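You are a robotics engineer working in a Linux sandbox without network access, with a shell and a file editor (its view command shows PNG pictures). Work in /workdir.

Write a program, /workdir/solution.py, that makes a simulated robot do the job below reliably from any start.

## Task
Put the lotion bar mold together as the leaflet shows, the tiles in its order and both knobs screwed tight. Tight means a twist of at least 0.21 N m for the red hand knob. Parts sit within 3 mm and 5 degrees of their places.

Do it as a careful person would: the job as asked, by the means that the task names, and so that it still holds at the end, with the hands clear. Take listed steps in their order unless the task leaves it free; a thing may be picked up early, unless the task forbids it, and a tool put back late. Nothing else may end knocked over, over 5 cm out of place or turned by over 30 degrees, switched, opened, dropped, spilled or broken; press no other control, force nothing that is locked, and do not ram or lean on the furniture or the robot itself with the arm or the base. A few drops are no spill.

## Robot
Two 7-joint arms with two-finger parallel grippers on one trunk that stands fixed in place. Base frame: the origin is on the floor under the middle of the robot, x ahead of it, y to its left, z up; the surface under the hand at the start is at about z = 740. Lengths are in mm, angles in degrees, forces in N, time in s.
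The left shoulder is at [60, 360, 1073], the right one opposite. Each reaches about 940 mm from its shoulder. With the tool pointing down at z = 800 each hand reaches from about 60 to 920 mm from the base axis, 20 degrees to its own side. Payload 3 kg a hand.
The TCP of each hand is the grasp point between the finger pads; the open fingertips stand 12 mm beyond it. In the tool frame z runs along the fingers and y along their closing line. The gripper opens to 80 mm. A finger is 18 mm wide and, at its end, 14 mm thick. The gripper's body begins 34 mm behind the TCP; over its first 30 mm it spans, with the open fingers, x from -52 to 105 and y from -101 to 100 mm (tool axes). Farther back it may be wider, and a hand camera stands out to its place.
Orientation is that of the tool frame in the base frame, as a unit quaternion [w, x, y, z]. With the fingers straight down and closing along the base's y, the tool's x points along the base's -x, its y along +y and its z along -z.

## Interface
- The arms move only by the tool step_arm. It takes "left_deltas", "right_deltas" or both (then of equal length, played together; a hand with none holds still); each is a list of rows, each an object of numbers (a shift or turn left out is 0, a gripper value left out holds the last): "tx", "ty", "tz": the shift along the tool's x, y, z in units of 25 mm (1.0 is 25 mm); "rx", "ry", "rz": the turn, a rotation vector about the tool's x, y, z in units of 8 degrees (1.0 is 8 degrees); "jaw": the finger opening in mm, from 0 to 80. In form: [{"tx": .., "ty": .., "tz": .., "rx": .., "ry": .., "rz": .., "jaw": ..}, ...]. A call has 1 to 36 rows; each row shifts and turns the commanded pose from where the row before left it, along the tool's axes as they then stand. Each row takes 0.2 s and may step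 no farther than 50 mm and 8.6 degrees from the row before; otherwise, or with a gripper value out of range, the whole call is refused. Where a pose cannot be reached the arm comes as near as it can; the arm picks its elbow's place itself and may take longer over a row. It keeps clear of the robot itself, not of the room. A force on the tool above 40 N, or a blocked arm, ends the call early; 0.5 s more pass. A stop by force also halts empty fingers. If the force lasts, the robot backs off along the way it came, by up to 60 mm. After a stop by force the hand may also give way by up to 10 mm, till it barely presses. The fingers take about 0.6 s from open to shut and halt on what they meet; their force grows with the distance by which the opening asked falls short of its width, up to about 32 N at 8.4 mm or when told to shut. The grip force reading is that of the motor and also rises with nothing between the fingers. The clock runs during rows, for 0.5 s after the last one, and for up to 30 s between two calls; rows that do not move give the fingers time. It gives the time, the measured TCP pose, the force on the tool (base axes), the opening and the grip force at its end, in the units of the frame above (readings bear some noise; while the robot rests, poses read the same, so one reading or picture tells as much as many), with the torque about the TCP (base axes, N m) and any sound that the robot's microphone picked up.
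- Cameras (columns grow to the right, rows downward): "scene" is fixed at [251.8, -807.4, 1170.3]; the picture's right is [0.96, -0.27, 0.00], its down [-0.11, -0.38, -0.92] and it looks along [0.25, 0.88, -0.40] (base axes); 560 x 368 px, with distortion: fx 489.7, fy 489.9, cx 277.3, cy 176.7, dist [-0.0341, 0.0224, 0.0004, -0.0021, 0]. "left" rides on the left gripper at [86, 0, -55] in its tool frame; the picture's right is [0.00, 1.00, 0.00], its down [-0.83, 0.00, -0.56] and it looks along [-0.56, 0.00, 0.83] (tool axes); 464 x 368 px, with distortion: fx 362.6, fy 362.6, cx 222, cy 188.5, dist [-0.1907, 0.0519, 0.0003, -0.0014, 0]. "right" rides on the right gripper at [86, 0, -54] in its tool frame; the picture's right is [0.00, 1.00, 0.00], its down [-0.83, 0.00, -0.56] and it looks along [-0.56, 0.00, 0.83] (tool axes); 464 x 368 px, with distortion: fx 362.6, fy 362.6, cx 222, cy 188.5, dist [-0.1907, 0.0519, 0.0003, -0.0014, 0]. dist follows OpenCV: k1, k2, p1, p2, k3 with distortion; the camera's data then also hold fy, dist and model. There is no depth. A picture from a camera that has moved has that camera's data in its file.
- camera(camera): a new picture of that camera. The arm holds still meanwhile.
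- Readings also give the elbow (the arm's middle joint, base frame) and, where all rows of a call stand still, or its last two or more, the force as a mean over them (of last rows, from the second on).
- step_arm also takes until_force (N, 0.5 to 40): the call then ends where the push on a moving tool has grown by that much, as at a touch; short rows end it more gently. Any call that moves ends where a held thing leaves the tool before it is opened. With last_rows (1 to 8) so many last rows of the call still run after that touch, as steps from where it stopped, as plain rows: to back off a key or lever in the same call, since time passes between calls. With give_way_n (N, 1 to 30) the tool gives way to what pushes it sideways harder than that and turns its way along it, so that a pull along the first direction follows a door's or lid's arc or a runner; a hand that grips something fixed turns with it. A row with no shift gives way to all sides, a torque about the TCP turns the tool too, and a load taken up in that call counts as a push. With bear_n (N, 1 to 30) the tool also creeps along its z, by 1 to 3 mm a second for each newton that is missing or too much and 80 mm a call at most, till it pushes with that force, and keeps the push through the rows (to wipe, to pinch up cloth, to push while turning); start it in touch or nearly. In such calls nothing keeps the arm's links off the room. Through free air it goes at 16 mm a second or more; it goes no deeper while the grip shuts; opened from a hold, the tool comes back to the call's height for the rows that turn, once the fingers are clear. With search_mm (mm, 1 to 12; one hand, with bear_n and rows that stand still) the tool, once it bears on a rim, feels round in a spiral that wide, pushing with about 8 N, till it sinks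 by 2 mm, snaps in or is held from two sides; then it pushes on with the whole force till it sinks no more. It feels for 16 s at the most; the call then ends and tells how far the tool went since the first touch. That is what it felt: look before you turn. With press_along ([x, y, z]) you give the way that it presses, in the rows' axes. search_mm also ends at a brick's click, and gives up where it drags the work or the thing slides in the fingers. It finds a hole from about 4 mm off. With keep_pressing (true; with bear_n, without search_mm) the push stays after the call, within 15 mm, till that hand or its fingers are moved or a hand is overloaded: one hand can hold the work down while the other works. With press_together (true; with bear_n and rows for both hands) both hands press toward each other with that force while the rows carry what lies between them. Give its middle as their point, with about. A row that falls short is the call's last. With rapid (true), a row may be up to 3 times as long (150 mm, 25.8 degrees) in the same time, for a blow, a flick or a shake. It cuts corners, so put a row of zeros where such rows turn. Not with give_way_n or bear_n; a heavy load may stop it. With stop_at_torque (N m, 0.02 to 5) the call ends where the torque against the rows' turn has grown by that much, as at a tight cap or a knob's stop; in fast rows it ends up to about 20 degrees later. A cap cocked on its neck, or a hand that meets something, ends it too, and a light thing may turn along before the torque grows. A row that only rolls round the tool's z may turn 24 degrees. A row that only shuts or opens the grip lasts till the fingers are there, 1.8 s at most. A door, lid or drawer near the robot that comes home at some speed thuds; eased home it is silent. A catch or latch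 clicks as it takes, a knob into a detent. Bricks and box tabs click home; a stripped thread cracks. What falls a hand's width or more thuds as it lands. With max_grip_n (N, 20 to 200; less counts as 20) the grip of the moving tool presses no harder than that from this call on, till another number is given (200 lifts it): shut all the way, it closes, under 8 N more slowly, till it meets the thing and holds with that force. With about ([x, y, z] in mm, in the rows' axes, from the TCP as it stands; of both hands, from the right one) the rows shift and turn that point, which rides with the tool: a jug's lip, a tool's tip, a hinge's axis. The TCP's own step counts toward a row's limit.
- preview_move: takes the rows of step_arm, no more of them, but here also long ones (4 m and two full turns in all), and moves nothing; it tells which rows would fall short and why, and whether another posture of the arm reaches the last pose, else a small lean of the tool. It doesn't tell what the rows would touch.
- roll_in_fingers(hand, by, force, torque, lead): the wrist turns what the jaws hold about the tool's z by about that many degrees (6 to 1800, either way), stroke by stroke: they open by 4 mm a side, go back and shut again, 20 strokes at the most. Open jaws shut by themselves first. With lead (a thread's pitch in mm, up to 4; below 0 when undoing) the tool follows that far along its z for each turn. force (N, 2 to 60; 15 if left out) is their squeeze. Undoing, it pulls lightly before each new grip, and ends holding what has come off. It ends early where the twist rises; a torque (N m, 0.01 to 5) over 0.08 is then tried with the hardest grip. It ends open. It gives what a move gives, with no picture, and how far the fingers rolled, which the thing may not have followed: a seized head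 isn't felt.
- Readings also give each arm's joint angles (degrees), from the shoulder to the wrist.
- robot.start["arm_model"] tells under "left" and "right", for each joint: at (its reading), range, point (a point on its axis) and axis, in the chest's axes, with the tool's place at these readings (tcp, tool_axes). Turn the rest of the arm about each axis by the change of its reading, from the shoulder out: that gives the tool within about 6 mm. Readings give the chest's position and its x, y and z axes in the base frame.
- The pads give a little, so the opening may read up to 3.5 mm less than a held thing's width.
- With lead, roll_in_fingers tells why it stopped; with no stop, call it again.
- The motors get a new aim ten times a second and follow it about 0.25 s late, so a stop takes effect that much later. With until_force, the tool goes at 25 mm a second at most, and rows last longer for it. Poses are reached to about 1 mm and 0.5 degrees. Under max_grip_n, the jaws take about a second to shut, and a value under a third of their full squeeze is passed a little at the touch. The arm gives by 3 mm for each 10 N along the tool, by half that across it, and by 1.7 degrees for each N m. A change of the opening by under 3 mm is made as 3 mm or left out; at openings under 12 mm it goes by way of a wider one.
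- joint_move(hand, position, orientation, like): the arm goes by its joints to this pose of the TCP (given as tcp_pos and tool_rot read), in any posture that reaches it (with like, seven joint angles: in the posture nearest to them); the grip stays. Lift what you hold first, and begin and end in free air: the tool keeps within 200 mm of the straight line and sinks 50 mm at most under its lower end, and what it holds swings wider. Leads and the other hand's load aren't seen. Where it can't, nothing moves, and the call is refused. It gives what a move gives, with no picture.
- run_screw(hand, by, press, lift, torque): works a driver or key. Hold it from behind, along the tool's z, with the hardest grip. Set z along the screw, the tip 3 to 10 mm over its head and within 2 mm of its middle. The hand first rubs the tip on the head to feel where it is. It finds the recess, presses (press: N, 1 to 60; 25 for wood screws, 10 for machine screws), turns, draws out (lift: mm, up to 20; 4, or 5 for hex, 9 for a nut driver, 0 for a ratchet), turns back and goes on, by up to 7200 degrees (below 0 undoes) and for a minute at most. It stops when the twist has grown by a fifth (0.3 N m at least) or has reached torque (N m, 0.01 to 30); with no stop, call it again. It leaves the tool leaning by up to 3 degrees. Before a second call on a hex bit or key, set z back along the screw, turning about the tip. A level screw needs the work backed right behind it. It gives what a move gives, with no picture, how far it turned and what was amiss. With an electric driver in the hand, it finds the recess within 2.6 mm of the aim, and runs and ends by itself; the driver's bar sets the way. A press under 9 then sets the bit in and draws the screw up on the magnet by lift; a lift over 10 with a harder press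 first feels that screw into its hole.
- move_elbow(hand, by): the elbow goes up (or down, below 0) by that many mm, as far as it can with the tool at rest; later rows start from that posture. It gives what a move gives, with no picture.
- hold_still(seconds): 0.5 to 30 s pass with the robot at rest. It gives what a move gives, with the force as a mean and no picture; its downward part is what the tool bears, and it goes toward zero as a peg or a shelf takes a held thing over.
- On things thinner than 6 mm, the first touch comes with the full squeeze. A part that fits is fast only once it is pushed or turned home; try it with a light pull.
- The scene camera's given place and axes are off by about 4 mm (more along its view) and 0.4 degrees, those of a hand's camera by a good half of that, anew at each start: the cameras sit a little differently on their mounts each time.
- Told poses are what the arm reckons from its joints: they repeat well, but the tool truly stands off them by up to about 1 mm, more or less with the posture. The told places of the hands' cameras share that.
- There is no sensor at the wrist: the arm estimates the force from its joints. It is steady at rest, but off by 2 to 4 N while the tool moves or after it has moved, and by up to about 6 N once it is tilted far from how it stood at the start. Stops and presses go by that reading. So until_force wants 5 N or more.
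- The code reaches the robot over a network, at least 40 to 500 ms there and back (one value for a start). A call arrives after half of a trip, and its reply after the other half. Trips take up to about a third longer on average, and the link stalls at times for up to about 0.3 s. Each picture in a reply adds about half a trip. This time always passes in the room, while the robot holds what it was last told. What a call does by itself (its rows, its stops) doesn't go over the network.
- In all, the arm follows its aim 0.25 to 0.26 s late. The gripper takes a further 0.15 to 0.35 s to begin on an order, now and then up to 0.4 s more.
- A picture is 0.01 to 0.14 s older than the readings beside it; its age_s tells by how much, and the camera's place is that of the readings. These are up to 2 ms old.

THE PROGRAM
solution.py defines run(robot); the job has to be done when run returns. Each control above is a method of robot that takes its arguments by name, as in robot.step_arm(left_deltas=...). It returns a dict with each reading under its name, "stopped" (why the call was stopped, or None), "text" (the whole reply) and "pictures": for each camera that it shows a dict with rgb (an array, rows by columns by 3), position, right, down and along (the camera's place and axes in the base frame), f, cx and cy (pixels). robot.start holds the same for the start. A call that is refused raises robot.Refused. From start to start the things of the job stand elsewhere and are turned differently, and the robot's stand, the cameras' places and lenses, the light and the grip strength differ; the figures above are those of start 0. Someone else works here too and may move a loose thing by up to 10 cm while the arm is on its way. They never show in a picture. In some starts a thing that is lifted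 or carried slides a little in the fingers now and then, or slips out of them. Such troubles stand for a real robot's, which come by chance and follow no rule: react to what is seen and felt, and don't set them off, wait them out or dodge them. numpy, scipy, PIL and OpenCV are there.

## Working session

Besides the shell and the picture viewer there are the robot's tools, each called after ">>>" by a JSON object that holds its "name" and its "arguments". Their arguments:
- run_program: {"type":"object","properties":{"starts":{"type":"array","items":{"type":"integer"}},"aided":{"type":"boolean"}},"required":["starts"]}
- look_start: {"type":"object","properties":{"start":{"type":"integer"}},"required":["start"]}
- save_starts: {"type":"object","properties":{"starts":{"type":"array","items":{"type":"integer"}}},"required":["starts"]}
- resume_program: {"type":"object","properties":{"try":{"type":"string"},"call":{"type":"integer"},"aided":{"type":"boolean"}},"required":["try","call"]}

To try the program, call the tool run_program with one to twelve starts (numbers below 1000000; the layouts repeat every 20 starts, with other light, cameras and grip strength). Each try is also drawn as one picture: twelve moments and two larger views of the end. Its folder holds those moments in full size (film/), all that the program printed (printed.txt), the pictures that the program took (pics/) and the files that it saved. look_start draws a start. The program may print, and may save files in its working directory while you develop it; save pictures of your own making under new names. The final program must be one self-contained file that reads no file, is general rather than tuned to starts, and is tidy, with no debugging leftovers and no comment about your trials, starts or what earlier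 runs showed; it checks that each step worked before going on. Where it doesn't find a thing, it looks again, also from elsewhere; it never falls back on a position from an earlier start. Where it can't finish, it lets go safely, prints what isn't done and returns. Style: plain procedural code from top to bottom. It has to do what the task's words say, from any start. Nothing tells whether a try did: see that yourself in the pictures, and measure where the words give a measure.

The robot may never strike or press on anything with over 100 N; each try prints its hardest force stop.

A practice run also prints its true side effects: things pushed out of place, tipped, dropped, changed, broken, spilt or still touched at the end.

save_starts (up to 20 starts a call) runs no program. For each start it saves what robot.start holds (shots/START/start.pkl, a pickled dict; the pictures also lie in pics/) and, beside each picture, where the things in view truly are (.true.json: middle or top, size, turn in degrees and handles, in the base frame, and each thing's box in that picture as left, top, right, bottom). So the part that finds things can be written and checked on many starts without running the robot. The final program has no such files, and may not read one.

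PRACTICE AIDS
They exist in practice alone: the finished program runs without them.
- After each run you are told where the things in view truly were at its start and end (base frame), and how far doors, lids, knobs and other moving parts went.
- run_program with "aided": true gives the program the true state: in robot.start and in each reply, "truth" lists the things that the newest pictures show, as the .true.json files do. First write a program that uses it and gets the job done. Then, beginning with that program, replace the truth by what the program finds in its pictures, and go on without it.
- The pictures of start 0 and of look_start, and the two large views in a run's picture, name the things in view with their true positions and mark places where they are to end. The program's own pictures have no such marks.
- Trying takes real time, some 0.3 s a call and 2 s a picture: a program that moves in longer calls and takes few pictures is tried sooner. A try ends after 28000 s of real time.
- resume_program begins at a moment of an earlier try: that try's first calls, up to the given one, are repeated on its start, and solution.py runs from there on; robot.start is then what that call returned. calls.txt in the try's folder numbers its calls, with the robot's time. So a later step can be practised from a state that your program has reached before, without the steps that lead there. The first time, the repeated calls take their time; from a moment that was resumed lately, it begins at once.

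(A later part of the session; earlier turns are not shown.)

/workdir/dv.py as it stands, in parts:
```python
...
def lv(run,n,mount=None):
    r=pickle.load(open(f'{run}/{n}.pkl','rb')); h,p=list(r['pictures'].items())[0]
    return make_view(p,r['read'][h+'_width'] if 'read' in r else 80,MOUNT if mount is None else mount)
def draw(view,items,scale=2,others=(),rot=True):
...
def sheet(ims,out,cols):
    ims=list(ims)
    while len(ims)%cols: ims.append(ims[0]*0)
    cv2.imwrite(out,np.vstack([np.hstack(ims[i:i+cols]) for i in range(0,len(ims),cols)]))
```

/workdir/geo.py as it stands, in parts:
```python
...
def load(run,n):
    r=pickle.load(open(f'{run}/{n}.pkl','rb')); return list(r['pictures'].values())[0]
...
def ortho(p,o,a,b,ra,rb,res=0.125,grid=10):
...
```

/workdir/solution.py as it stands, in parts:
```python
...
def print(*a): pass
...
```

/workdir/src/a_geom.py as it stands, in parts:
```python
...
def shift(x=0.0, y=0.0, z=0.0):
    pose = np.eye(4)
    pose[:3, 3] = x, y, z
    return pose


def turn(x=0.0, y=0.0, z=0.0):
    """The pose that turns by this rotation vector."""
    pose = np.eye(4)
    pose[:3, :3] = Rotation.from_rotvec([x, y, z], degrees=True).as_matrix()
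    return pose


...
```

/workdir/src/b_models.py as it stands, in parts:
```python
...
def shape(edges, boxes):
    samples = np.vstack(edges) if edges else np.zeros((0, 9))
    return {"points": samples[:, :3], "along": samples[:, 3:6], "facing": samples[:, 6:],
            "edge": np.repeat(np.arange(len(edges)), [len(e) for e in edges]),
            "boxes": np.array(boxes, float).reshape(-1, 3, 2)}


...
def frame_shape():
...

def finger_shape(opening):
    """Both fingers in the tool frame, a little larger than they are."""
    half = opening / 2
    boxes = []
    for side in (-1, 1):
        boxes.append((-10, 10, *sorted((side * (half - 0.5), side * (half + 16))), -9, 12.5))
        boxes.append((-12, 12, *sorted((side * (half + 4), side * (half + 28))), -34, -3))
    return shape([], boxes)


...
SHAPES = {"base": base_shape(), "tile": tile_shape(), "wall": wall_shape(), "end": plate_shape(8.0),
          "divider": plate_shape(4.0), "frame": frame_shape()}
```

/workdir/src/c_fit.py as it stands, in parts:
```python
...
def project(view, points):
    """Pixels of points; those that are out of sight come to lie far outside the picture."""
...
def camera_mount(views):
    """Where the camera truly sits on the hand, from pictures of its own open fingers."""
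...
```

```bash
cd /workdir && cat src/c_fit.py dv.py mos.py geo.py lib0.py && cat solution.py | tail -40
```

```text
# ---------------------------------------------------------------- pictures and edge fitting

MOUNT = shift(85.7, 0, -54.6) @ turn(y=-34.26) @ turn(z=90)


def make_view(picture, opening, mount):
    """A hand camera's picture with the poses of the tool and the camera."""
    told = np.eye(4)
    told[:3, :3] = Rotation.from_matrix(np.c_[picture["right"], picture["down"], picture["along"]]).as_matrix()
    told[:3, 3] = picture["position"]
    tool = told @ inverse(MOUNT)
    rgb = np.asarray(picture["rgb"], np.float32)
    return {"rgb": rgb, "smooth": cv2.GaussianBlur(rgb, (0, 0), 0.7), "tool": tool, "camera": tool @ mount,
            "opening": opening, "focal": np.array([picture["f"], picture["fy"]]),
            "centre": np.array([picture["cx"], picture["cy"]]), "dist": np.array(picture["dist"], float)}


def project(view, points):
    """Pixels of points; those that are out of sight come to lie far outside the picture."""
    local = apply(inverse(view["camera"]), points)
    depth = np.maximum(local[..., 2], 1e-3)
    x, y = np.clip(local[..., 0] / depth, -1.5, 1.5), np.clip(local[..., 1] / depth, -1.5, 1.5)
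    k1, k2, p1, p2, k3 = view["dist"]
    r2 = x * x + y * y
    radial = 1 + r2 * (k1 + r2 * (k2 + r2 * k3))
    bent = np.stack([x * radial + 2 * p1 * x * y + p2 * (r2 + 2 * x * x),
                     y * radial + p1 * (r2 + 2 * y * y) + 2 * p2 * x * y], -1)
    bent[local[..., 2] < 5] = 9
    return bent * view["focal"] + view["centre"]


def on_level(view, pixels, z):
    """Where the sight lines of pixels meet the level z."""
    matrix = np.array([[view["focal"][0], 0, view["centre"][0]], [0, view["focal"][1], view["centre"][1]], [0, 0, 1]])
    plain = cv2.undistortPoints(np.asarray(pixels, float).reshape(-1, 1, 2), matrix, view["dist"]).reshape(-1, 2)
    rays = np.c_[plain, np.ones(len(plain))] @ view["camera"][:3, :3].T
    eye = view["camera"][:3, 3]
    return eye + rays * ((z - eye[2]) / rays[:, 2:])


def in_picture(view, pixels, margin):
    height, width = view["rgb"].shape[:2]
    return ((pixels >= margin) & (pixels <= [width - 1 - margin, height - 1 - margin])).all(-1)


def sample(image, pixels):
    """The image's values at an array of rows by columns of pixels."""
    pixels = pixels.astype(np.float32)
    return cv2.remap(image, pixels[..., 0], pixels[..., 1], cv2.INTER_LINEAR, borderMode=cv2.BORDER_REPLICATE)


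def hidden(view, points, form, pose, grow):
    """Which points the shape at this pose hides from the camera."""
    back = inverse(pose)
    start = apply(back, points)
    way = apply(back, view["camera"][:3, 3]) - start
    way[np.abs(way) < 1e-9] = 1e-9
    covered = np.zeros(len(start), bool)
    for box in form["boxes"]:
        a, b = (box[:, 0] - grow - start) / way, (box[:, 1] + grow - start) / way
        enter, leave = np.minimum(a, b).max(1), np.maximum(a, b).min(1)
        covered |= (enter < leave) & (leave > 0) & (enter < 1)
    return covered


def in_sight(view, points, others, margin=3):
    """Which points lie in the picture, clear of the fingers and of the other (shape, pose) pairs."""
    clear = in_picture(view, project(view, points), margin)
    clear &= ~hidden(view, points, finger_shape(view["opening"]), view["tool"], 1.0)
    for form, pose in others:
        clear &= ~hidden(view, points, form, pose, 0.8)
    return clear


def edge_probes(view, form, pose, others, reach):
    """Edge points in sight, how the pixel across the edge changes with them, and the contrast across."""
    points = apply(pose, form["points"])
    keep = in_sight(view, points, others, 4) & ~hidden(view, points, form, pose, -0.05)
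    keep &= (form["facing"] * (apply(inverse(pose), view["camera"][:3, 3]) - form["points"])).sum(1) >= 0
    points, along = points[keep], form["along"][keep] @ pose[:3, :3].T
    pixels = project(view, points)
    slope = np.stack([(project(view, points + 0.1 * axis) - pixels) / 0.1 for axis in np.eye(3)], -1)
    tangent = np.einsum("nij,nj->ni", slope, along)
    size = np.linalg.norm(tangent, axis=1)
    tangent /= np.maximum(size, 1e-9)[:, None]
    normal = tangent[:, ::-1] * [1, -1]
    offsets = np.arange(-reach - 0.5, reach + 0.6, 0.5)
    probes = {"points": points, "pixels": pixels, "normal": normal, "edge": form["edge"][keep], "keep": keep,
              "slope": np.einsum("ni,nij->nj", normal, slope), "offsets": offsets[1:-1],
              "contrast": np.zeros((len(points), len(offsets) - 2))}
    if len(points):
        across = pixels[:, None] + offsets[:, None] * normal[:, None]
        colours = sum(sample(view["smooth"], across + t * tangent[:, None]) for t in (-1.2, 0, 1.2)) / 3
        change = colours[:, 2:] - colours[:, :-2]
        grey = change.mean(-1)
        tint = np.linalg.norm(change - grey[..., None], axis=-1)
        probes["contrast"] = np.hypot(grey, 1.5 * tint) / (colours[:, 1:-1].mean(-1) + 40)
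        probes["contrast"] *= (size > 0.25 * np.linalg.norm(slope[:, 0], axis=1))[:, None]
    return probes


def nearest_edges(probes, spread):
    """For each probe the offset in pixels of the edge that it sees best, and a weight."""
    contrast, offsets = probes["contrast"], probes["offsets"]
    middle = contrast[:, 1:-1]
    peak = (middle >= contrast[:, :-2]) & (middle > contrast[:, 2:]) & (middle > 0.015)
    score = peak * np.sqrt(middle) * np.exp(-0.5 * (offsets[1:-1] / spread) ** 2)
    best, rows = score.argmax(1), np.arange(len(contrast))
    before, at, after = contrast[rows, best], contrast[rows, best + 1], contrast[rows, best + 2]
    fine = np.clip(0.5 * (before - after) / np.minimum(before - 2 * at + after, -1e-9), -1, 1)
    return offsets[best + 1] + 0.5 * fine, peak[rows, best] * at ** 2 / (at ** 2 + 0.04 ** 2)


def pose_slopes(probes, origin):
    """Pixels across each edge for a mm of shift and for a degree of turn about origin."""
    return np.c_[probes["slope"], np.radians(np.cross(probes["points"] - origin, probes["slope"]))]


def robust(offset, weight, spread):
    return weight / (1 + (offset / (0.5 * spread)) ** 2) ** 2


def best_step(views, form, pose, others, search):
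    """The step, of those up to search along the shape's own axes, that lays most edges on edges."""
    axes = np.kron(np.eye(2), pose[:3, :3])
    first = [edge_probes(view, form, pose, others, 1) for view in views]
    slopes = np.abs(np.vstack([pose_slopes(probes, pose[:3, 3]) @ axes for probes in first]))
    if len(slopes) < 10:
        return np.zeros(6)
    sway = np.percentile(slopes, 95, axis=0) * search
    counts = np.ceil(sway / 1.5)
    while np.prod(2 * counts + 1) > 12000:
        counts[counts.argmax()] -= 1
    steps = np.array(list(itertools.product(*[np.linspace(-s, s, 2 * int(n) + 1) * (n > 0)
                                               for s, n in zip(search, counts)])))
    coarseness = max(1.0, (sway / np.maximum(counts, 1)).max())
    reach = int(min(60, (slopes @ search).max())) + 2
    score = np.zeros(len(steps))
    for view in views:
        probes = edge_probes(view, form, pose, others, reach)
        value = ndimage.gaussian_filter1d(probes["contrast"] / (probes["contrast"] + 0.08), coarseness, axis=1)
        for row, slope in zip(value, pose_slopes(probes, pose[:3, 3]) @ axes):
            score += np.interp(steps @ slope, probes["offsets"], row)
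    return steps[score.argmax()]


def stepped(pose, step):
    return pose @ shift(*step[:3]) @ turn(*step[3:])


def fit(views, form, guess, others=(), search=None, freedom=(5, 5, 1, 0.2, 0.2, 5)):
    """The pose near guess at which the shape's edges lie on the pictures' edges, and the share that do.

    search and freedom are three shifts and three turns along the shape's own axes: how far
    to look, and how far the pose is likely to be from the guess.
    """
    pose = guess if search is None else stepped(guess, best_step(views, form, guess, others, np.array(search, float)))
    stiffness = 1 / np.array(freedom, float) ** 2
    share = 0.0
    for spread in (3.0, 2.2, 1.6, 1.2, 1.0, 1.0):
        local = inverse(guess) @ pose
        matrix, pull = np.diag(stiffness), -stiffness * np.r_[local[:3, 3], rotation_vector(local)]
        hits = []
        for view in views:
            probes = edge_probes(view, form, pose, others, int(2 * spread) + 1)
            offset, weight = nearest_edges(probes, spread)
            hits += list((np.abs(offset) < 1.0) & (weight > 0.3))
            weight = 0.5 * robust(offset, weight, spread)
            slopes = pose_slopes(probes, pose[:3, 3]) @ np.kron(np.eye(2), pose[:3, :3])
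            matrix = matrix + slopes.T @ (slopes * weight[:, None])
            pull = pull + slopes.T @ (weight * offset)
        if len(hits) < 12:
            return guess, 0.0
        pose, share = stepped(pose, np.linalg.solve(matrix, pull)), float(np.mean(hits))
    return pose, share


def camera_mount(views):
    """Where the camera truly sits on the hand, from pictures of its own open fingers."""
    alone = [dict(view, tool=shift(z=-1000), camera=MOUNT) for view in views]
    seen, share = fit(alone, finger_marks(views[0]["opening"]), np.eye(4), search=(8, 8, 8, 0, 0, 0),
                      freedom=(4, 4, 4, 0.15, 0.15, 0.15))
    return inverse(seen) @ MOUNT if share > 0.5 else None


import glob,pickle,json,sys,time
for f in sorted(glob.glob('/workdir/src/[a-z]_*.py')): exec(compile(open(f).read(),f,'exec'))
np.set_printoptions(suppress=True,linewidth=200,precision=2)
def lv(run,n,mount=None):
    r=pickle.load(open(f'{run}/{n}.pkl','rb')); h,p=list(r['pictures'].items())[0]
    return make_view(p,r['read'][h+'_width'] if 'read' in r else 80,MOUNT if mount is None else mount)
def draw(view,items,scale=2,others=(),rot=True):
    im=cv2.resize(view['rgb'].astype(np.uint8)[:,:,::-1],None,fx=scale,fy=scale,interpolation=cv2.INTER_CUBIC)
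    for i,(form,pose) in enumerate(items):
        pr=edge_probes(view,form,pose,[o for j,o in enumerate(items) if j!=i]+list(others),3)
        if not len(pr['points']): continue
        off,w=nearest_edges(pr,1.5)
        for p,o,ww in zip(pr['pixels'],off,w):
            q=(p+0.5)*scale-0.5
            cv2.circle(im,(int(q[0]*16),int(q[1]*16)),14,(0,255,0) if abs(o)<0.8 and ww>0.2 else (0,0,255),-1,cv2.LINE_AA,4)
    return cv2.rotate(im,cv2.ROTATE_180) if rot else im
def sheet(ims,out,cols):
    ims=list(ims)
    while len(ims)%cols: ims.append(ims[0]*0)
    cv2.imwrite(out,np.vstack([np.hstack(ims[i:i+cols]) for i in range(0,len(ims),cols)]))
import sys,pickle,cv2,numpy as np
def mos(run,names,out,cols=2,scale=2,rot=True):
    ims=[]
    for n in names:
        r=pickle.load(open(f'{run}/{n}.pkl','rb'))
        p=list(r['pictures'].values())[0]
        im=p['rgb'][:,:,::-1]
        if rot: im=cv2.rotate(im,cv2.ROTATE_180)
        im=cv2.resize(im,None,fx=scale,fy=scale,interpolation=cv2.INTER_CUBIC)
        cv2.putText(im,n,(5,20),0,0.6,(0,255,255),2); ims.append(im)
    while len(ims)%cols: ims.append(ims[0]*0)
    cv2.imwrite(out,np.vstack([np.hstack(ims[i:i+cols]) for i in range(0,len(ims),cols)]))
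if __name__=='__main__':
    mos(sys.argv[1],sys.argv[5:],sys.argv[2],int(sys.argv[3]),float(sys.argv[4]))
import numpy as np, cv2, pickle
def load(run,n):
    r=pickle.load(open(f'{run}/{n}.pkl','rb')); return list(r['pictures'].values())[0]
def proj(p,X):
    R=np.array([p['right'],p['down'],p['along']]); c=(np.asarray(X,float)-p['position'])@R.T
    x=c[...,0]/c[...,2];y=c[...,1]/c[...,2];k1,k2,p1,p2,k3=p['dist'];r2=x*x+y*y
    s=1+k1*r2+k2*r2*r2
    return np.stack([p['f']*(x*s+2*p1*x*y+p2*(r2+2*x*x))+p['cx'],p['fy']*(y*s+p1*(r2+2*y*y)+2*p2*x*y)+p['cy']],-1)
def ortho(p,o,a,b,ra,rb,res=0.125,grid=10):
    A=np.arange(ra[0],ra[1],res);B=np.arange(rb[1],rb[0],-res)
    X=np.array(o,float)+A[None,:,None]*np.array(a)+B[:,None,None]*np.array(b)
    uv=proj(p,X).astype(np.float32)
    im=cv2.remap(p['rgb'],uv[...,0],uv[...,1],cv2.INTER_CUBIC)[:,:,::-1].copy()
    for g in range(int(np.ceil(ra[0]/2))*2,int(ra[1]),2):
        x=int(round((g-ra[0])/res)); L=14 if g%grid==0 else 6
        cv2.line(im,(x,0),(x,L),(0,255,255),1)
        if g%grid==0:
            cv2.putText(im,str(g),(x+2,24),0,0.4,(0,255,255),1); im[::6,x]=(0,255,255)
    for g in range(int(np.ceil(rb[0]/2))*2,int(rb[1]),2):
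        y=int(round((rb[1]-g)/res)); L=14 if g%grid==0 else 6
        if y>=im.shape[0]: continue
        cv2.line(im,(0,y),(L,y),(0,255,255),1)
        if g%grid==0:
            cv2.putText(im,str(g),(16,y-2),0,0.4,(0,255,255),1); im[y,::6]=(0,255,255)
    return im
import numpy as np, cv2, pickle
from scipy.spatial.transform import Rotation as Rot
def q2R(q): return Rot.from_quat([q[1],q[2],q[3],q[0]]).as_matrix()
def R2q(R):
    q=Rot.from_matrix(R).as_quat(); return [q[3],q[0],q[1],q[2]]
def rz(a): return Rot.from_euler('z',a,degrees=True).as_matrix()
def ry(a): return Rot.from_euler('y',a,degrees=True).as_matrix()
def rx(a): return Rot.from_euler('x',a,degrees=True).as_matrix()
DOWN=np.diag([-1.,1,-1])
S={}
def init(robot):
    S['robot']=robot; S['last']=robot.start; S['n']=0
def pose(h):
    r=S['last']; return np.array(r[h+'_tcp_pos'],float),q2R(r[h+'_tool_rot'])
def rows_to(p0,R0,p1,R1,step=40,ang=8,jaw=None):
    rv=Rot.from_matrix(R0.T@R1).as_rotvec(degrees=True)
    n=max(1,int(np.ceil(np.linalg.norm(p1-p0)/step)),int(np.ceil(np.linalg.norm(rv)/ang)))
    rows=[];R=R0.copy();dR=Rot.from_rotvec(rv/n,degrees=True).as_matrix()
    for i in range(n):
        t=R.T@(p1-p0)/n/25
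        row=dict(tx=t[0],ty=t[1],tz=t[2],rx=rv[0]/n/8,ry=rv[1]/n/8,rz=rv[2]/n/8)
        row={k:float(v) for k,v in row.items()}
        if jaw is not None: row['jaw']=float(jaw)
        rows.append(row);R=R@dR
    return rows
def move(h,p,R=None,step=40,jaw=None,**kw):
    p0,R0=pose(h)
    if R is None: R=R0
    rows=rows_to(p0,R0,np.array(p,float),R,step,jaw=jaw)
    for i in range(0,len(rows),36):
        r=S['robot'].step_arm(**{h+'_deltas':rows[i:i+36]},**kw); S['last']=r
        if r['stopped']: break
    p1,R1=pose(h)
    print(h,'t',r['time_s'],'err',np.round(p1-p,1),np.round(Rot.from_matrix(R1@R.T).as_rotvec(degrees=True),2),'F',r[h+'_ft_force'],'w',r[h+'_width'],r['stopped'],list(r['pictures']))
    return r
def snap(h,name):
    r=S['robot'].camera(camera=h)
    pickle.dump(r,open(f'{name}.pkl','wb'))
    return r
def lookat(h,target,dist,R,name):
    along=R@np.array([-0.5624,0,0.8269])
    p=np.array(target)-along*dist-R@np.array([86,0,-55.])
    print(name,p)
    move(h,p,R); return snap(h,name)
        t=R.T@(p1-p0)/n/25
        row=dict(tx=t[0],ty=t[1],tz=t[2],rx=rv[0]/n/8,ry=rv[1]/n/8,rz=rv[2]/n/8)
        row={k:float(v) for k,v in row.items()}
        if jaw is not None: row['jaw']=float(jaw)
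        rows.append(row);R=R@dR
    return rows
def move(h,p,R=None,step=40,jaw=None,**kw):
    p0,R0=pose(h)
    if R is None: R=R0
    rows=rows_to(p0,R0,np.array(p,float),R,step,jaw=jaw)
    for i in range(0,len(rows),36):
        r=S['robot'].step_arm(**{h+'_deltas':rows[i:i+36]},**kw); S['last']=r
        if r['stopped']: break
    p1,R1=pose(h)
    print(h,'t',r['time_s'],'err',np.round(p1-p,1),np.round(Rot.from_matrix(R1@R.T).as_rotvec(degrees=True),2),'F',r[h+'_ft_force'],'w',r[h+'_width'],r['stopped'],list(r['pictures']))
    return r
def snap(h,name):
    r=S['robot'].camera(camera=h)
    pickle.dump(r,open(f'{name}.pkl','wb'))
    return r
def lookat(h,target,dist,R,name):
    along=R@np.array([-0.5624,0,0.8269])
    p=np.array(target)-along*dist-R@np.array([86,0,-55.])
    print(name,p)
    move(h,p,R); return snap(h,name)
import builtins
def print(*a): pass
def run(robot):
    init(robot); h='left'
    x=robot.start['left_tcp_pos'][1]
    c=np.array([472,338,755.]) if x>400 else np.array([822,312,750.])
    move('right',[400,-380,1080],DOWN)
    if x>400:
        for n,R in (('k0',ry(25)@DOWN),('k1',ry(-15)@DOWN),('k2',rz(-90)@ry(-20)@DOWN),('k3',rz(-180)@ry(-10)@DOWN)):
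            move(h,c+[0,0,130],R); lookat(h,c,150,R,n)
    else:
        for n,R in (('k0',rz(-90)@ry(25)@DOWN),('k1',rz(-90)@ry(-20)@DOWN),('k2',rz(-45)@ry(0)@DOWN)):
            move(h,c+[-30,60,160],R); lookat(h,c,170,R,n)
        move(h,[550,346,950],DOWN)
        lookat(h,[519,346,760],130,ry(20)@DOWN,'k3')
```

>>> {"name": "run_program", "arguments": {"starts": [1,3]}}

```text
start 1: the program ran to its end; ended at 19 s after 13 calls; force stops 0; side effects: none; picture: runs/007_start1/film.png
truly, at the start (base frame, mm): mold base middle [661.0, 140.0, 790.0], turned -90.0 degrees; honeycomb tile middle [651.0, 350.0, 756.0], turned -90.0 degrees; flower tile middle [531.0, 527.0, 746.0], turned 64.0 degrees; leaf tile middle [763.0, 359.0, 756.0], turned -155.0 degrees; star tile middle [640.0, 535.0, 746.0], turned 103.0 degrees; stripe tile middle [732.0, 483.0, 753.0], turned -15.0 degrees; long mold wall middle [523.0, 140.0, 772.0], turned -90.0 degrees; long mold wall middle [569.0, 140.0, 772.0], turned -90.0 degrees; mold end middle [771.0, -105.0, 769.0], turned 0.0 degrees; mold divider middle [728.0, -105.0, 769.0], turned 0.0 degrees; mold divider middle [685.0, -105.0, 769.0], turned 0.0 degrees; mold divider middle [642.0, -105.0, 769.0], turned 0.0 degrees; mold divider middle [599.0, -105.0, 769.0], turned 0.0 degrees; mold end middle [556.0, -105.0, 769.0], turned 0.0 degrees; clamp frame middle [775.0, 140.0, 766.0], turned -90.0 degrees; red hand knob middle [586.0, 350.0, 760.0], turned -90.0 degrees
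truly, at the end (base frame, mm): mold base middle [661.0, 140.0, 790.0], turned -90.0 degrees; honeycomb tile middle [651.0, 350.0, 756.0], turned -90.0 degrees; leaf tile middle [763.0, 359.0, 756.0], turned -155.0 degrees; star tile middle [640.0, 535.0, 746.0], turned 103.0 degrees; stripe tile middle [732.0, 483.0, 753.0], turned -15.0 degrees; long mold wall middle [523.0, 140.0, 772.0], turned -90.0 degrees; long mold wall middle [569.0, 140.0, 772.0], turned -90.0 degrees; mold end middle [771.0, -105.0, 769.0], turned 0.0 degrees; mold divider middle [728.0, -105.0, 769.0], turned 0.0 degrees; mold divider middle [685.0, -105.0, 769.0], turned 0.0 degrees; mold divider middle [642.0, -105.0, 769.0], turned 0.0 degrees; mold divider middle [599.0, -105.0, 769.0], turned 0.0 degrees; mold end middle [556.0, -105.0, 769.0], turned 0.0 degrees; clamp frame middle [775.0, 140.0, 766.0], turned -90.0 degrees; red hand knob middle [482.0, 339.0, 756.0], turned -94.0 degrees; blue prep board middle [661.0, 140.0, 751.0], turned -90.0 degrees

start 3: the program ran to its end; ended at 19 s after 13 calls; force stops 1, the hardest at 40 N; side effects: none; picture: runs/007_start3/film.png
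truly, at the start (base frame, mm): mold base middle [611.0, 40.0, 790.0], turned -90.0 degrees; honeycomb tile middle [601.0, 250.0, 756.0], turned -90.0 degrees; flower tile middle [766.0, 426.0, 746.0], turned 156.0 degrees; leaf tile middle [748.0, 244.0, 756.0], turned 83.0 degrees; star tile middle [519.0, 346.0, 756.0], turned -169.0 degrees; stripe tile middle [694.0, 314.0, 756.0], turned -32.0 degrees; long mold wall middle [473.0, 40.0, 772.0], turned -90.0 degrees; long mold wall middle [519.0, 40.0, 772.0], turned -90.0 degrees; mold end middle [721.0, -205.0, 769.0], turned 0.0 degrees; mold divider middle [678.0, -205.0, 769.0], turned 0.0 degrees; mold divider middle [635.0, -205.0, 769.0], turned 0.0 degrees; mold divider middle [592.0, -205.0, 769.0], turned 0.0 degrees; mold divider middle [549.0, -205.0, 769.0], turned 0.0 degrees; mold end middle [506.0, -205.0, 769.0], turned 0.0 degrees; clamp frame middle [725.0, 40.0, 766.0], turned -90.0 degrees; red hand knob middle [527.0, 193.0, 760.0], turned 102.0 degrees
truly, at the end (base frame, mm): mold base middle [611.0, 40.0, 790.0], turned -90.0 degrees; honeycomb tile middle [601.0, 250.0, 756.0], turned -90.0 degrees; flower tile middle [766.0, 426.0, 746.0], turned 156.0 degrees; leaf tile middle [748.0, 244.0, 756.0], turned 83.0 degrees; star tile middle [519.0, 346.0, 756.0], turned -169.0 degrees; stripe tile middle [694.0, 314.0, 756.0], turned -32.0 degrees; long mold wall middle [473.0, 40.0, 772.0], turned -90.0 degrees; long mold wall middle [519.0, 40.0, 772.0], turned -90.0 degrees; mold end middle [721.0, -205.0, 769.0], turned 0.0 degrees; mold divider middle [678.0, -205.0, 769.0], turned 0.0 degrees; mold divider middle [635.0, -205.0, 769.0], turned 0.0 degrees; mold divider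 middle [592.0, -205.0, 769.0], turned 0.0 degrees; mold divider middle [549.0, -205.0, 769.0], turned 0.0 degrees; mold end middle [506.0, -205.0, 769.0], turned 0.0 degrees; clamp frame middle [725.0, 40.0, 766.0], turned -90.0 degrees; red hand knob middle [527.0, 193.0, 760.0], turned 102.0 degrees
```

View /workdir/start0/pics/000_scene.png

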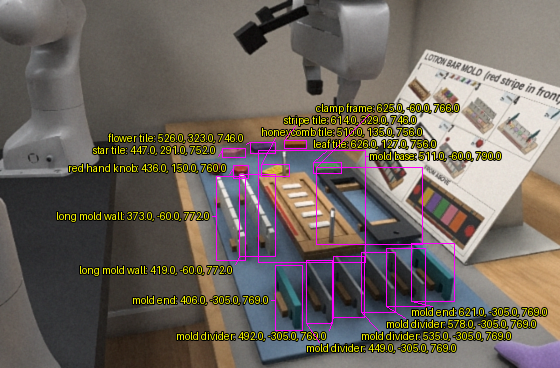

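```bash
cd /workdir && python3 mos.py runs/007_start1 tmp/a.png 2 1.6 k0 k1 k2 k3 && python3 mos.py runs/007_start3 tmp/b.png 2 1.6 k0 k1 k2 k3; cat runs/007_start3/calls.txt
```

```text
1 1.8 s step_arm
2 5.0 s step_arm
3 6.6 s step_arm
4 6.8 s camera
5 8.9 s step_arm
6 10.2 s step_arm
7 10.5 s camera
8 12.7 s step_arm
9 14.2 s step_arm
10 14.5 s camera
11 17.1 s step_arm
12 18.6 s step_arm
13 18.9 s camera
```

View /workdir/tmp/a.png

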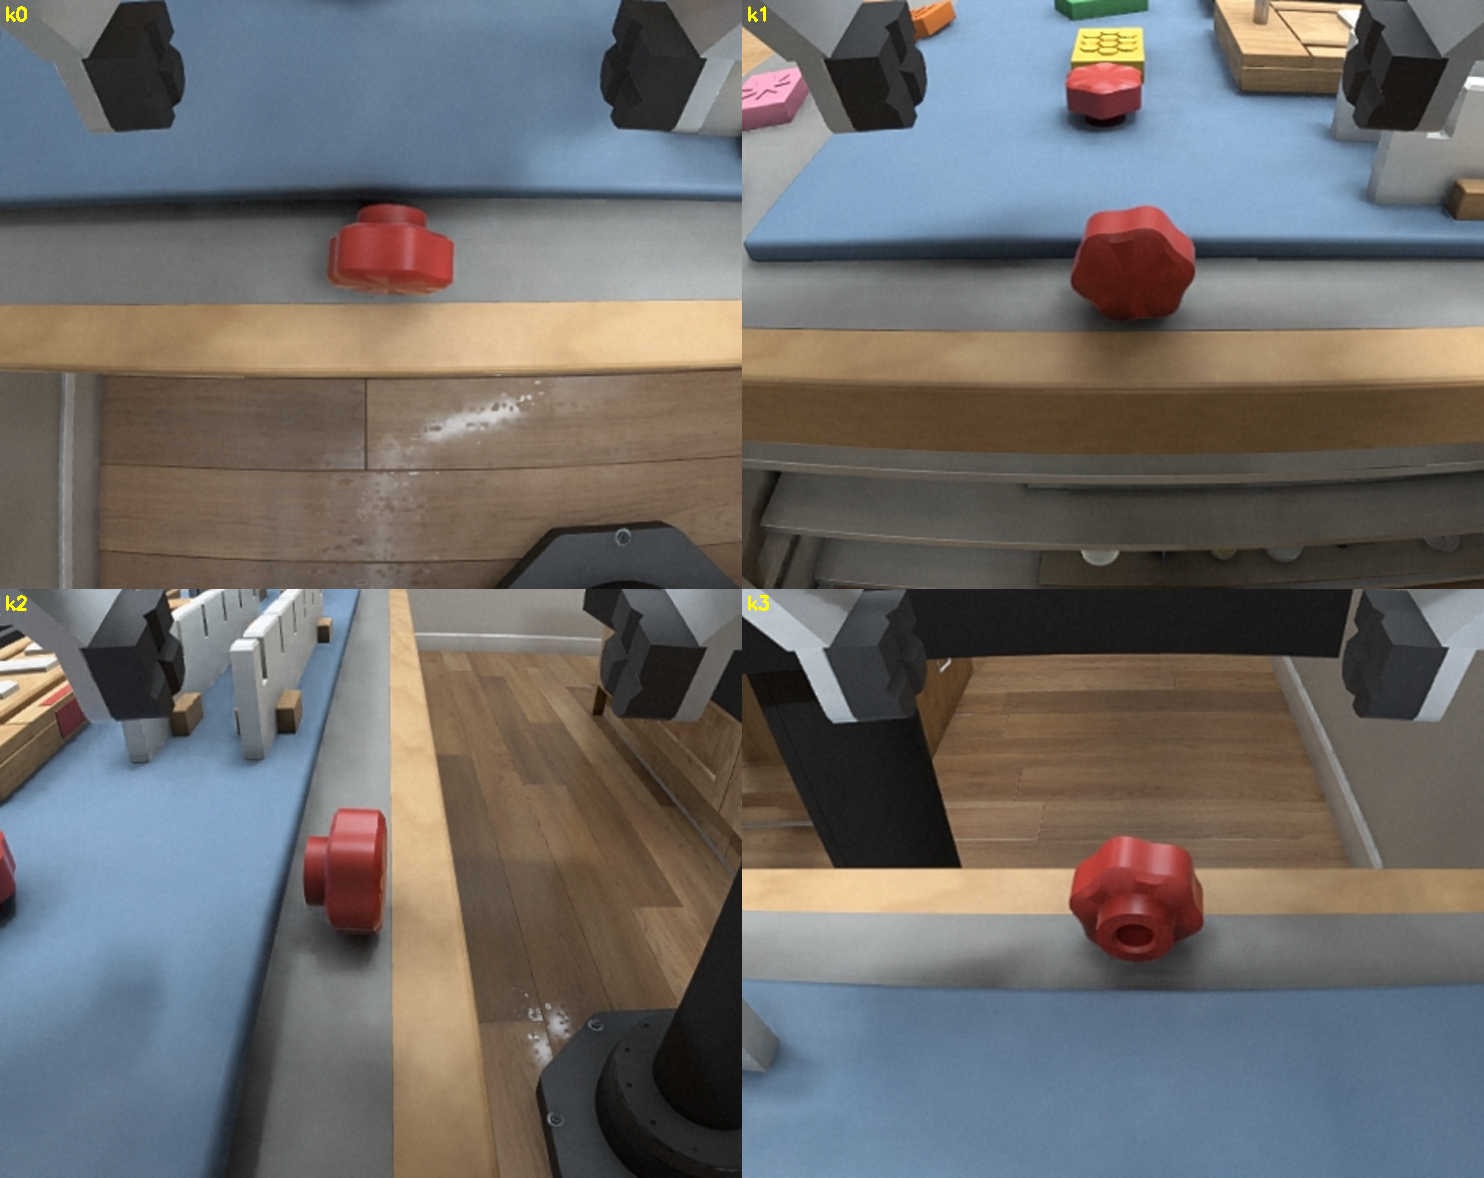

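View /workdir/tmp/b.png

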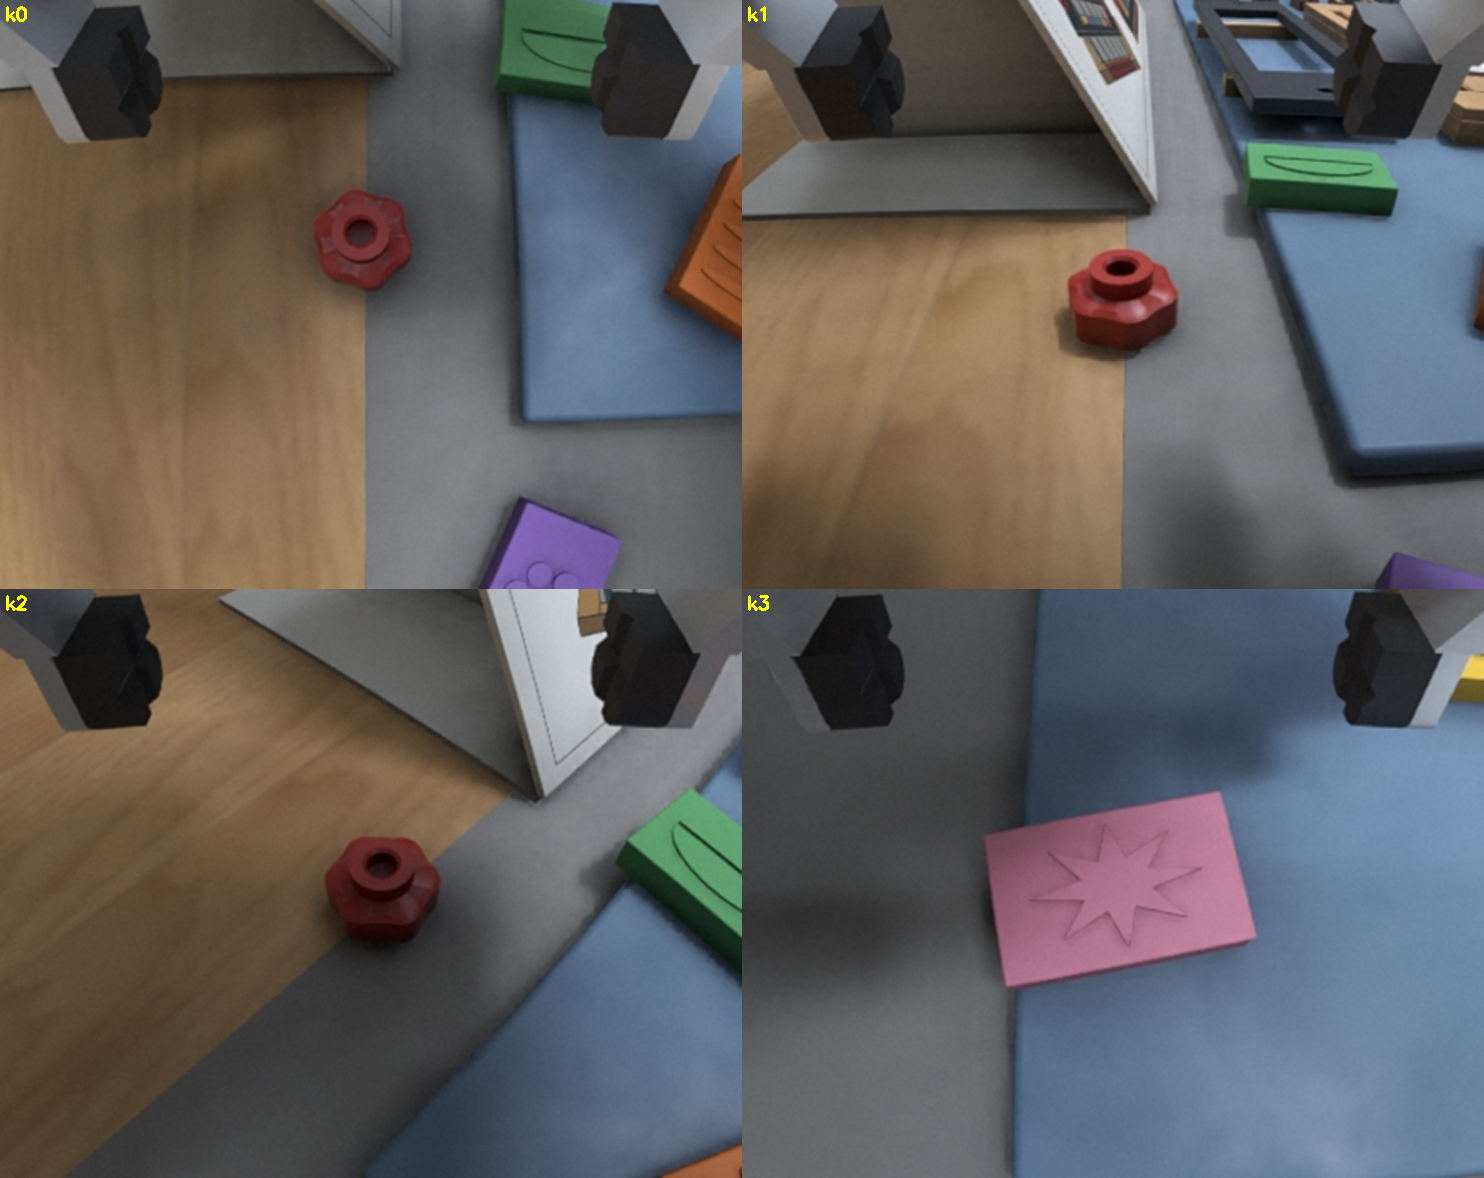

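```bash
cd /workdir
ls shots/1 shots/1/pics; python3 - <<'E'
import json,glob
seen={}
for f in sorted(glob.glob('shots/*/**/*.true.json',recursive=True)):
    d=json.load(open(f))
    things=d if isinstance(d,list) else d.get('things',d)
    for t in things:
        if t['name'] not in seen: seen[t['name']]=t
for k,v in seen.items(): print(v)
E
python3 - <<'E'
import pickle
r=pickle.load(open('/workdir/shots/1/start.pkl','rb'))
print(r.keys()); print(r['arm_model']['left'])
print({k:v for k,v in r['pictures']['left'].items() if k!='rgb'})
E
```

```text
shots/1:
pics
start.pkl

shots/1/pics:
000_left.json
000_left.png
000_left.true.json
000_right.json
000_right.png
000_right.true.json
000_scene.json
000_scene.png
000_scene.true.json
{'name': 'mold base', 'centre': [511.0, -60.0, 790.0], 'size': [300.0, 100.0, 79.0], 'yaw': -90.0, 'tilt': 0, 'foot_top_z': [750.0, 829.0], 'box': [-30, -24, 184, 65]}
{'name': 'honeycomb tile', 'centre': [510.0, 135.0, 756.0], 'size': [34.0, 54.0, 12.0], 'yaw': -55.0, 'tilt': 0, 'foot_top_z': [750.0, 762.0], 'box': [203, -24, 274, 27]}
{'name': 'flower tile', 'centre': [526.0, 323.0, 746.0], 'size': [34.0, 54.0, 12.0], 'yaw': 97.0, 'tilt': 0, 'foot_top_z': [740.0, 752.0], 'box': [415, -13, 471, 53]}
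{'name': 'leaf tile', 'centre': [626.0, 127.0, 756.0], 'size': [34.0, 54.0, 12.0], 'yaw': -95.0, 'tilt': 0, 'foot_top_z': [750.0, 762.0], 'box': [206, 87, 248, 147]}
{'name': 'star tile', 'centre': [447.0, 291.0, 752.0], 'size': [34.0, 54.0, 12.0], 'yaw': 144.0, 'tilt': 11, 'foot_top_z': [740.0, 764.0]}
{'name': 'stripe tile', 'centre': [614.0, 329.0, 746.0], 'size': [34.0, 54.0, 12.0], 'yaw': -102.0, 'tilt': 0, 'foot_top_z': [740.0, 752.0], 'box': [398, 74, 458, 137]}
{'name': 'long mold wall', 'centre': [373.0, -60.0, 772.0], 'size': [236.0, 8.0, 44.0], 'yaw': -90.0, 'tilt': 0, 'foot_top_z': [750.0, 794.0]}
{'name': 'mold end', 'centre': [621.0, -305.0, 769.0], 'size': [8.0, 92.0, 38.0], 'yaw': 0.0, 'tilt': 0, 'foot_top_z': [750.0, 788.0]}
{'name': 'mold divider', 'centre': [578.0, -305.0, 769.0], 'size': [4.0, 92.0, 38.0], 'yaw': 0.0, 'tilt': 0, 'foot_top_z': [750.0, 788.0]}
{'name': 'clamp frame', 'centre': [625.0, -60.0, 766.0], 'size': [296.0, 78.0, 8.0], 'yaw': -90.0, 'tilt': 0, 'foot_top_z': [762.0, 770.0], 'box': [-35, 79, 186, 165]}
{'name': 'red hand knob', 'centre': [436.0, 150.0, 760.0], 'size': [32.0, 32.0, 19.0], 'yaw': -90.0, 'tilt': 0, 'foot_top_z': [750.0, 769.0]}
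dict_keys(['stopped', 'text', 'time_s', 'left_tcp_pos', 'left_tool_rot', 'left_ft_force', 'left_moment', 'left_width', 'left_grip_force', 'left_joint angles', 'left_elbow', 'right_tcp_pos', 'right_tool_rot', 'right_ft_force', 'right_moment', 'right_width', 'right_grip_force', 'right_joint angles', 'right_elbow', 'chest position', 'chest axes', 'pictures', 'arm_model'])
{'at': [-4.38, -16.05, -1.64, 141.05, -0.55, 55.03, -5.67], 'range': [[-164.0, 164.0], [-99.0, 99.0], [-164.0, 164.0], [6.0, 174.0], [-164.0, 164.0], [-33.0, 179.0], [-209.0, 119.0]], 'point': [[60.0, 360.0, 0.0], [60.0, 360.0, 0.0], [-27.1, 353.3, 303.7], [51.8, 361.7, 326.5], [411.8, 398.1, 173.7], [411.8, 398.1, 173.7], [499.3, 406.7, 66.7]], 'axis': [[0.0, 0.0, -1.0], [-0.0764, 0.9971, 0.0], [0.2756, 0.0211, -0.961], [-0.1038, 0.9946, -0.0079], [-0.8151, -0.0805, 0.5737], [-0.0983, 0.9952, 0.0], [0.0007, 0.0001, 1.0]], 'slides': [False, False, False, False, False, False, False], 'tcp': [499.2, 406.7, -33.3], 'tool_axes': [[-1.0, 0.0004, 0.0007], [0.0004, 1.0, -0.0001], [-0.0007, -0.0001, -1.0]]}
{'position': array([ 413.2,  406.3, 1093.8]), 'right': array([-0.0014,  1.    ,  0.0011]), 'down': array([8.267e-01, 5.000e-04, 5.626e-01]), 'along': array([ 0.5626,  0.0017, -0.8267]), 'f': 362.6, 'cx': 222.0, 'cy': 188.5, 'fy': 362.6, 'dist': array([-0.1907,  0.0519,  0.0003, -0.0014,  0.    ]), 'model': 'radial', 'age_s': 0.027}
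```

```bash
cd /workdir && cat > t_knob.py <<'E'
from dv import *
import geo
def cal(run,n):
    v=lv(run,n); return camera_mount([v])
def P(v):
    c=v['camera']; return dict(rgb=v['rgb'].astype(np.uint8),position=c[:3,3],right=c[:3,0],down=c[:3,1],along=c[:3,2],f=v['focal'][0],fy=v['focal'][1],cx=v['centre'][0],cy=v['centre'][1],dist=v['dist'])
m=cal('runs/007_start1','k2'); print(m)
vs=[lv('runs/007_start1',f'k{i}',m) for i in range(4)]
ims=[geo.ortho(P(vs[2]),[482,339,756],[1,0,0],[0,1,0],(-24,24),(-24,24),0.1),
geo.ortho(P(vs[0]),[482,339,756],[1,0,0],[0,1,0],(-24,24),(-24,24),0.1),
geo.ortho(P(vs[1]),[472.5,339,756],[0,1,0],[0,0,1],(-24,24),(-24,24),0.1),
geo.ortho(P(vs[3]),[491.5,339,756],[0,1,0],[0,0,1],(-24,24),(-24,24),0.1)]
m=cal('runs/007_start3','k1'); print(m)
vs=[lv('runs/007_start3',f'k{i}',m) for i in range(4)]
ims+=[geo.ortho(P(vs[0]),[815,310,752],[1,0,0],[0,1,0],(-24,24),(-24,24),0.1),geo.ortho(P(vs[0]),[815,310,759],[1,0,0],[0,1,0],(-24,24),(-24,24),0.1)]
sheet(ims,'tmp/a.png',3)
E
python3 t_knob.py
```

```text
[[ -0.    -0.83  -0.56  81.77]
 [  1.    -0.     0.    -1.22]
 [ -0.    -0.56   0.83 -52.27]
 [  0.     0.     0.     1.  ]]
[[ -0.    -0.83  -0.56  81.64]
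 [  1.    -0.     0.    -1.92]
 [ -0.    -0.56   0.83 -53.87]
 [  0.     0.     0.     1.  ]]
```

View /workdir/tmp/a.png

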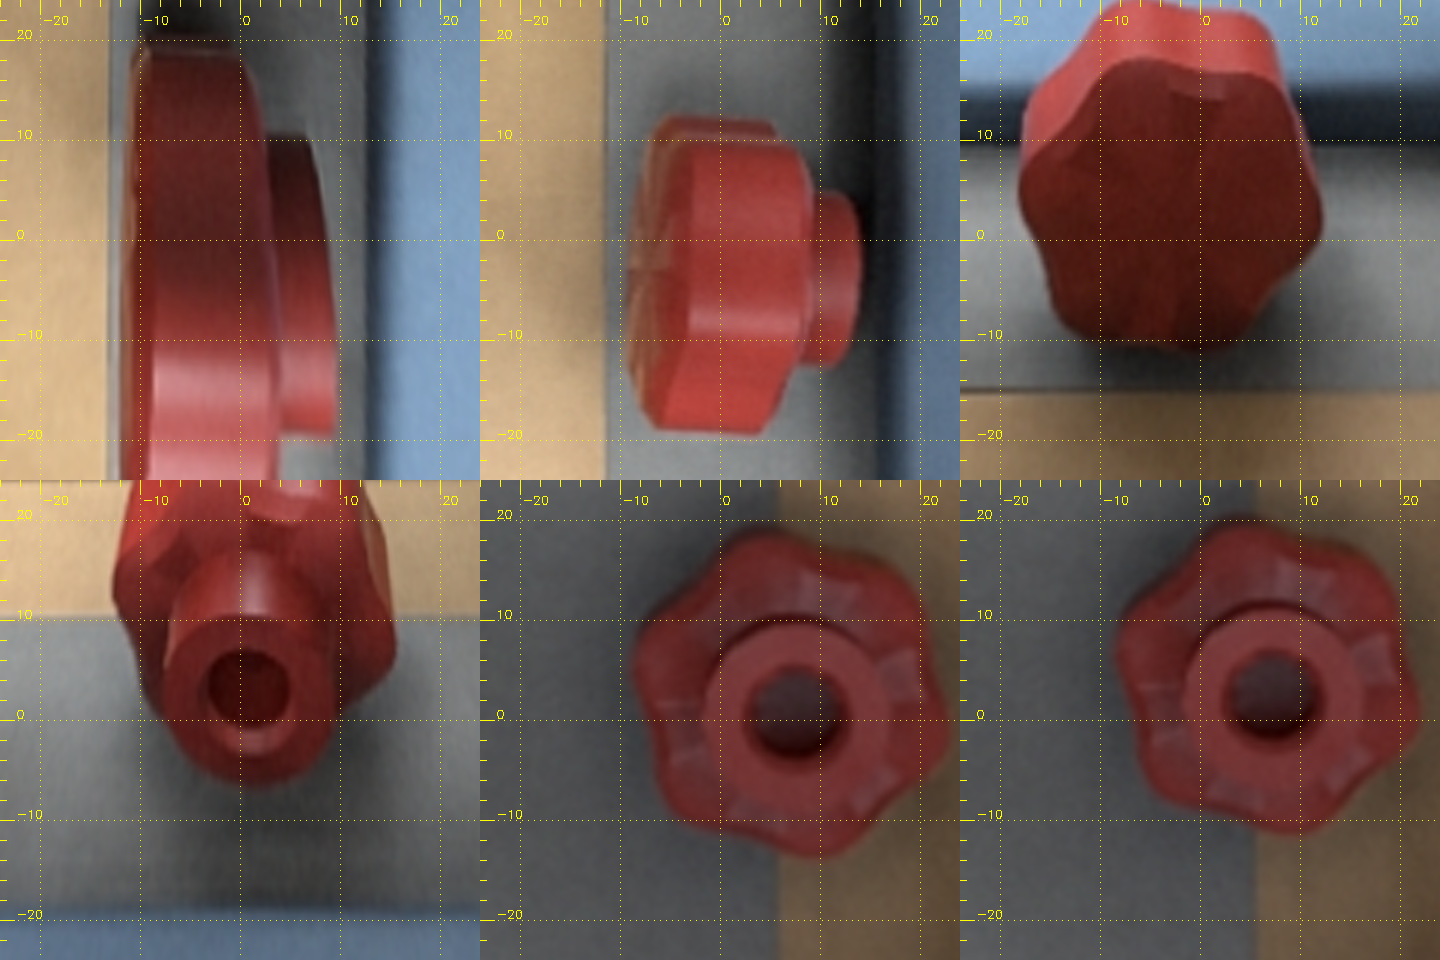

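```bash
cd /workdir && python3 - <<'E'
import pickle
r=pickle.load(open('/workdir/shots/1/start.pkl','rb'))
print(r['arm_model']['right']['range'])
import cv2; print(cv2.__version__)
import scipy,numpy; print(scipy.__version__,numpy.__version__)
E
nproc; python3 - <<'E'
import re
s=open('/workdir/src/b_models.py').read()
s=s.replace('''def finger_shape(opening):''','''def knob_shape():
    a = np.arange(60) * np.pi / 30
    radius, growth = 15 + np.cos(6 * a), -6 * np.sin(6 * a)
    out, onward = np.c_[np.cos(a), np.sin(a), 0 * a], np.c_[-np.sin(a), np.cos(a), 0 * a]
    along = (radius[:, None] * onward + growth[:, None] * out) / np.hypot(radius, growth)[:, None]
    up = np.array([0, 0, 1.0])
    edges = [np.c_[radius[:, None] * out + 17.3 * up, along, out + 4 * up],
             np.c_[radius[:, None] * out + 7.0 * up, along, out - 0.5 * up],
             np.c_[8.8 * out, onward, out - up][::2], np.c_[4.6 * out, onward, 0 * out - up][::3]]
    head = [(-x, x, -y, y, 7.5, 17) for x, y in ((13.5, 4), (9.8, 9.8), (4, 13.2))]
    return shape(edges, head + [(-6, 6, -6, 6, 0.5, 7.5)])


def finger_shape(opening):''')
s=s.replace('"frame": frame_shape()}','"frame": frame_shape(), "knob": knob_shape()}')
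open('/workdir/src/b_models.py','w').write(s)
E
cat > t_knob2.py <<'E'
from dv import *
def cal(run,n):
    v=lv(run,n); return camera_mount([v])
m=cal('runs/007_start1','k2')
vs=[lv('runs/007_start1',f'k{i}',m) for i in range(4)]
K=SHAPES['knob']
best=max((fit(vs,K,shift(492,337,755)@turn(y=-90)@turn(z=a),search=(4,4,4,0,0,0),freedom=(5,5,5,10,10,20)) for a in (0,20,40)),key=lambda r:r[1]); print(best)
def crop(v,p,im):
    q=project(v,p[:3,3][None])[0]*4; q=q.astype(int); im=cv2.copyMakeBorder(im,300,300,300,300,0)
    return cv2.rotate(im[q[1]+100:q[1]+500,q[0]+100:q[0]+500],cv2.ROTATE_180)
ims=[crop(v,best[0]@shift(z=10),draw(v,[(K,best[0])],4,rot=False)) for v in vs]
m=cal('runs/007_start3','k1')
vs=[lv('runs/007_start3',f'k{i}',m) for i in range(3)]
best=max((fit(vs,K,shift(822,312,759)@turn(y=180)@turn(z=a),search=(4,4,2,0,0,0),freedom=(5,5,5,10,10,20)) for a in (0,20,40)),key=lambda r:r[1]); print(best)
ims+=[crop(v,best[0]@shift(z=10),draw(v,[(K,best[0])],4,rot=False)) for v in vs]
vs=[lv('runs/007_start1',f'k{i}',cal('runs/007_start1','k2')) for i in (1,)]
best=max((fit(vs,K,shift(586,350,750)@turn(z=a),search=(4,4,0,0,0,0),freedom=(5,5,1,1,1,20)) for a in (0,20,40)),key=lambda r:r[1]); print(best)
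ims+=[crop(v,best[0]@shift(z=10),draw(v,[(K,best[0])],4,rot=False)) for v in vs]
sheet(ims,'tmp/a.png',4)
E
python3 t_knob2.py
```

```text
[[-164.0, 164.0], [-99.0, 99.0], [-164.0, 164.0], [6.0, 174.0], [-164.0, 164.0], [-33.0, 179.0], [-209.0, 119.0]]
4.12.0
1.16.1 2.3.5
2
(array([[  0.03,   0.03,  -1.  , 493.08],
       [  0.66,   0.75,   0.04, 335.49],
       [  0.75,  -0.66,   0.  , 756.48],
       [  0.  ,   0.  ,   0.  ,   1.  ]]), 0.48184818481848185)
(array([[ -0.94,   0.34,  -0.02, 822.18],
       [  0.34,   0.94,  -0.04, 312.09],
       [  0.01,  -0.04,  -1.  , 758.66],
       [  0.  ,   0.  ,   0.  ,   1.  ]]), 0.5770609318996416)
(array([[  1.  ,  -0.  ,  -0.01, 585.95],
       [  0.  ,   1.  ,  -0.  , 346.45],
       [  0.01,   0.  ,   1.  , 750.08],
       [  0.  ,   0.  ,   0.  ,   1.  ]]), 0.851063829787234)
```

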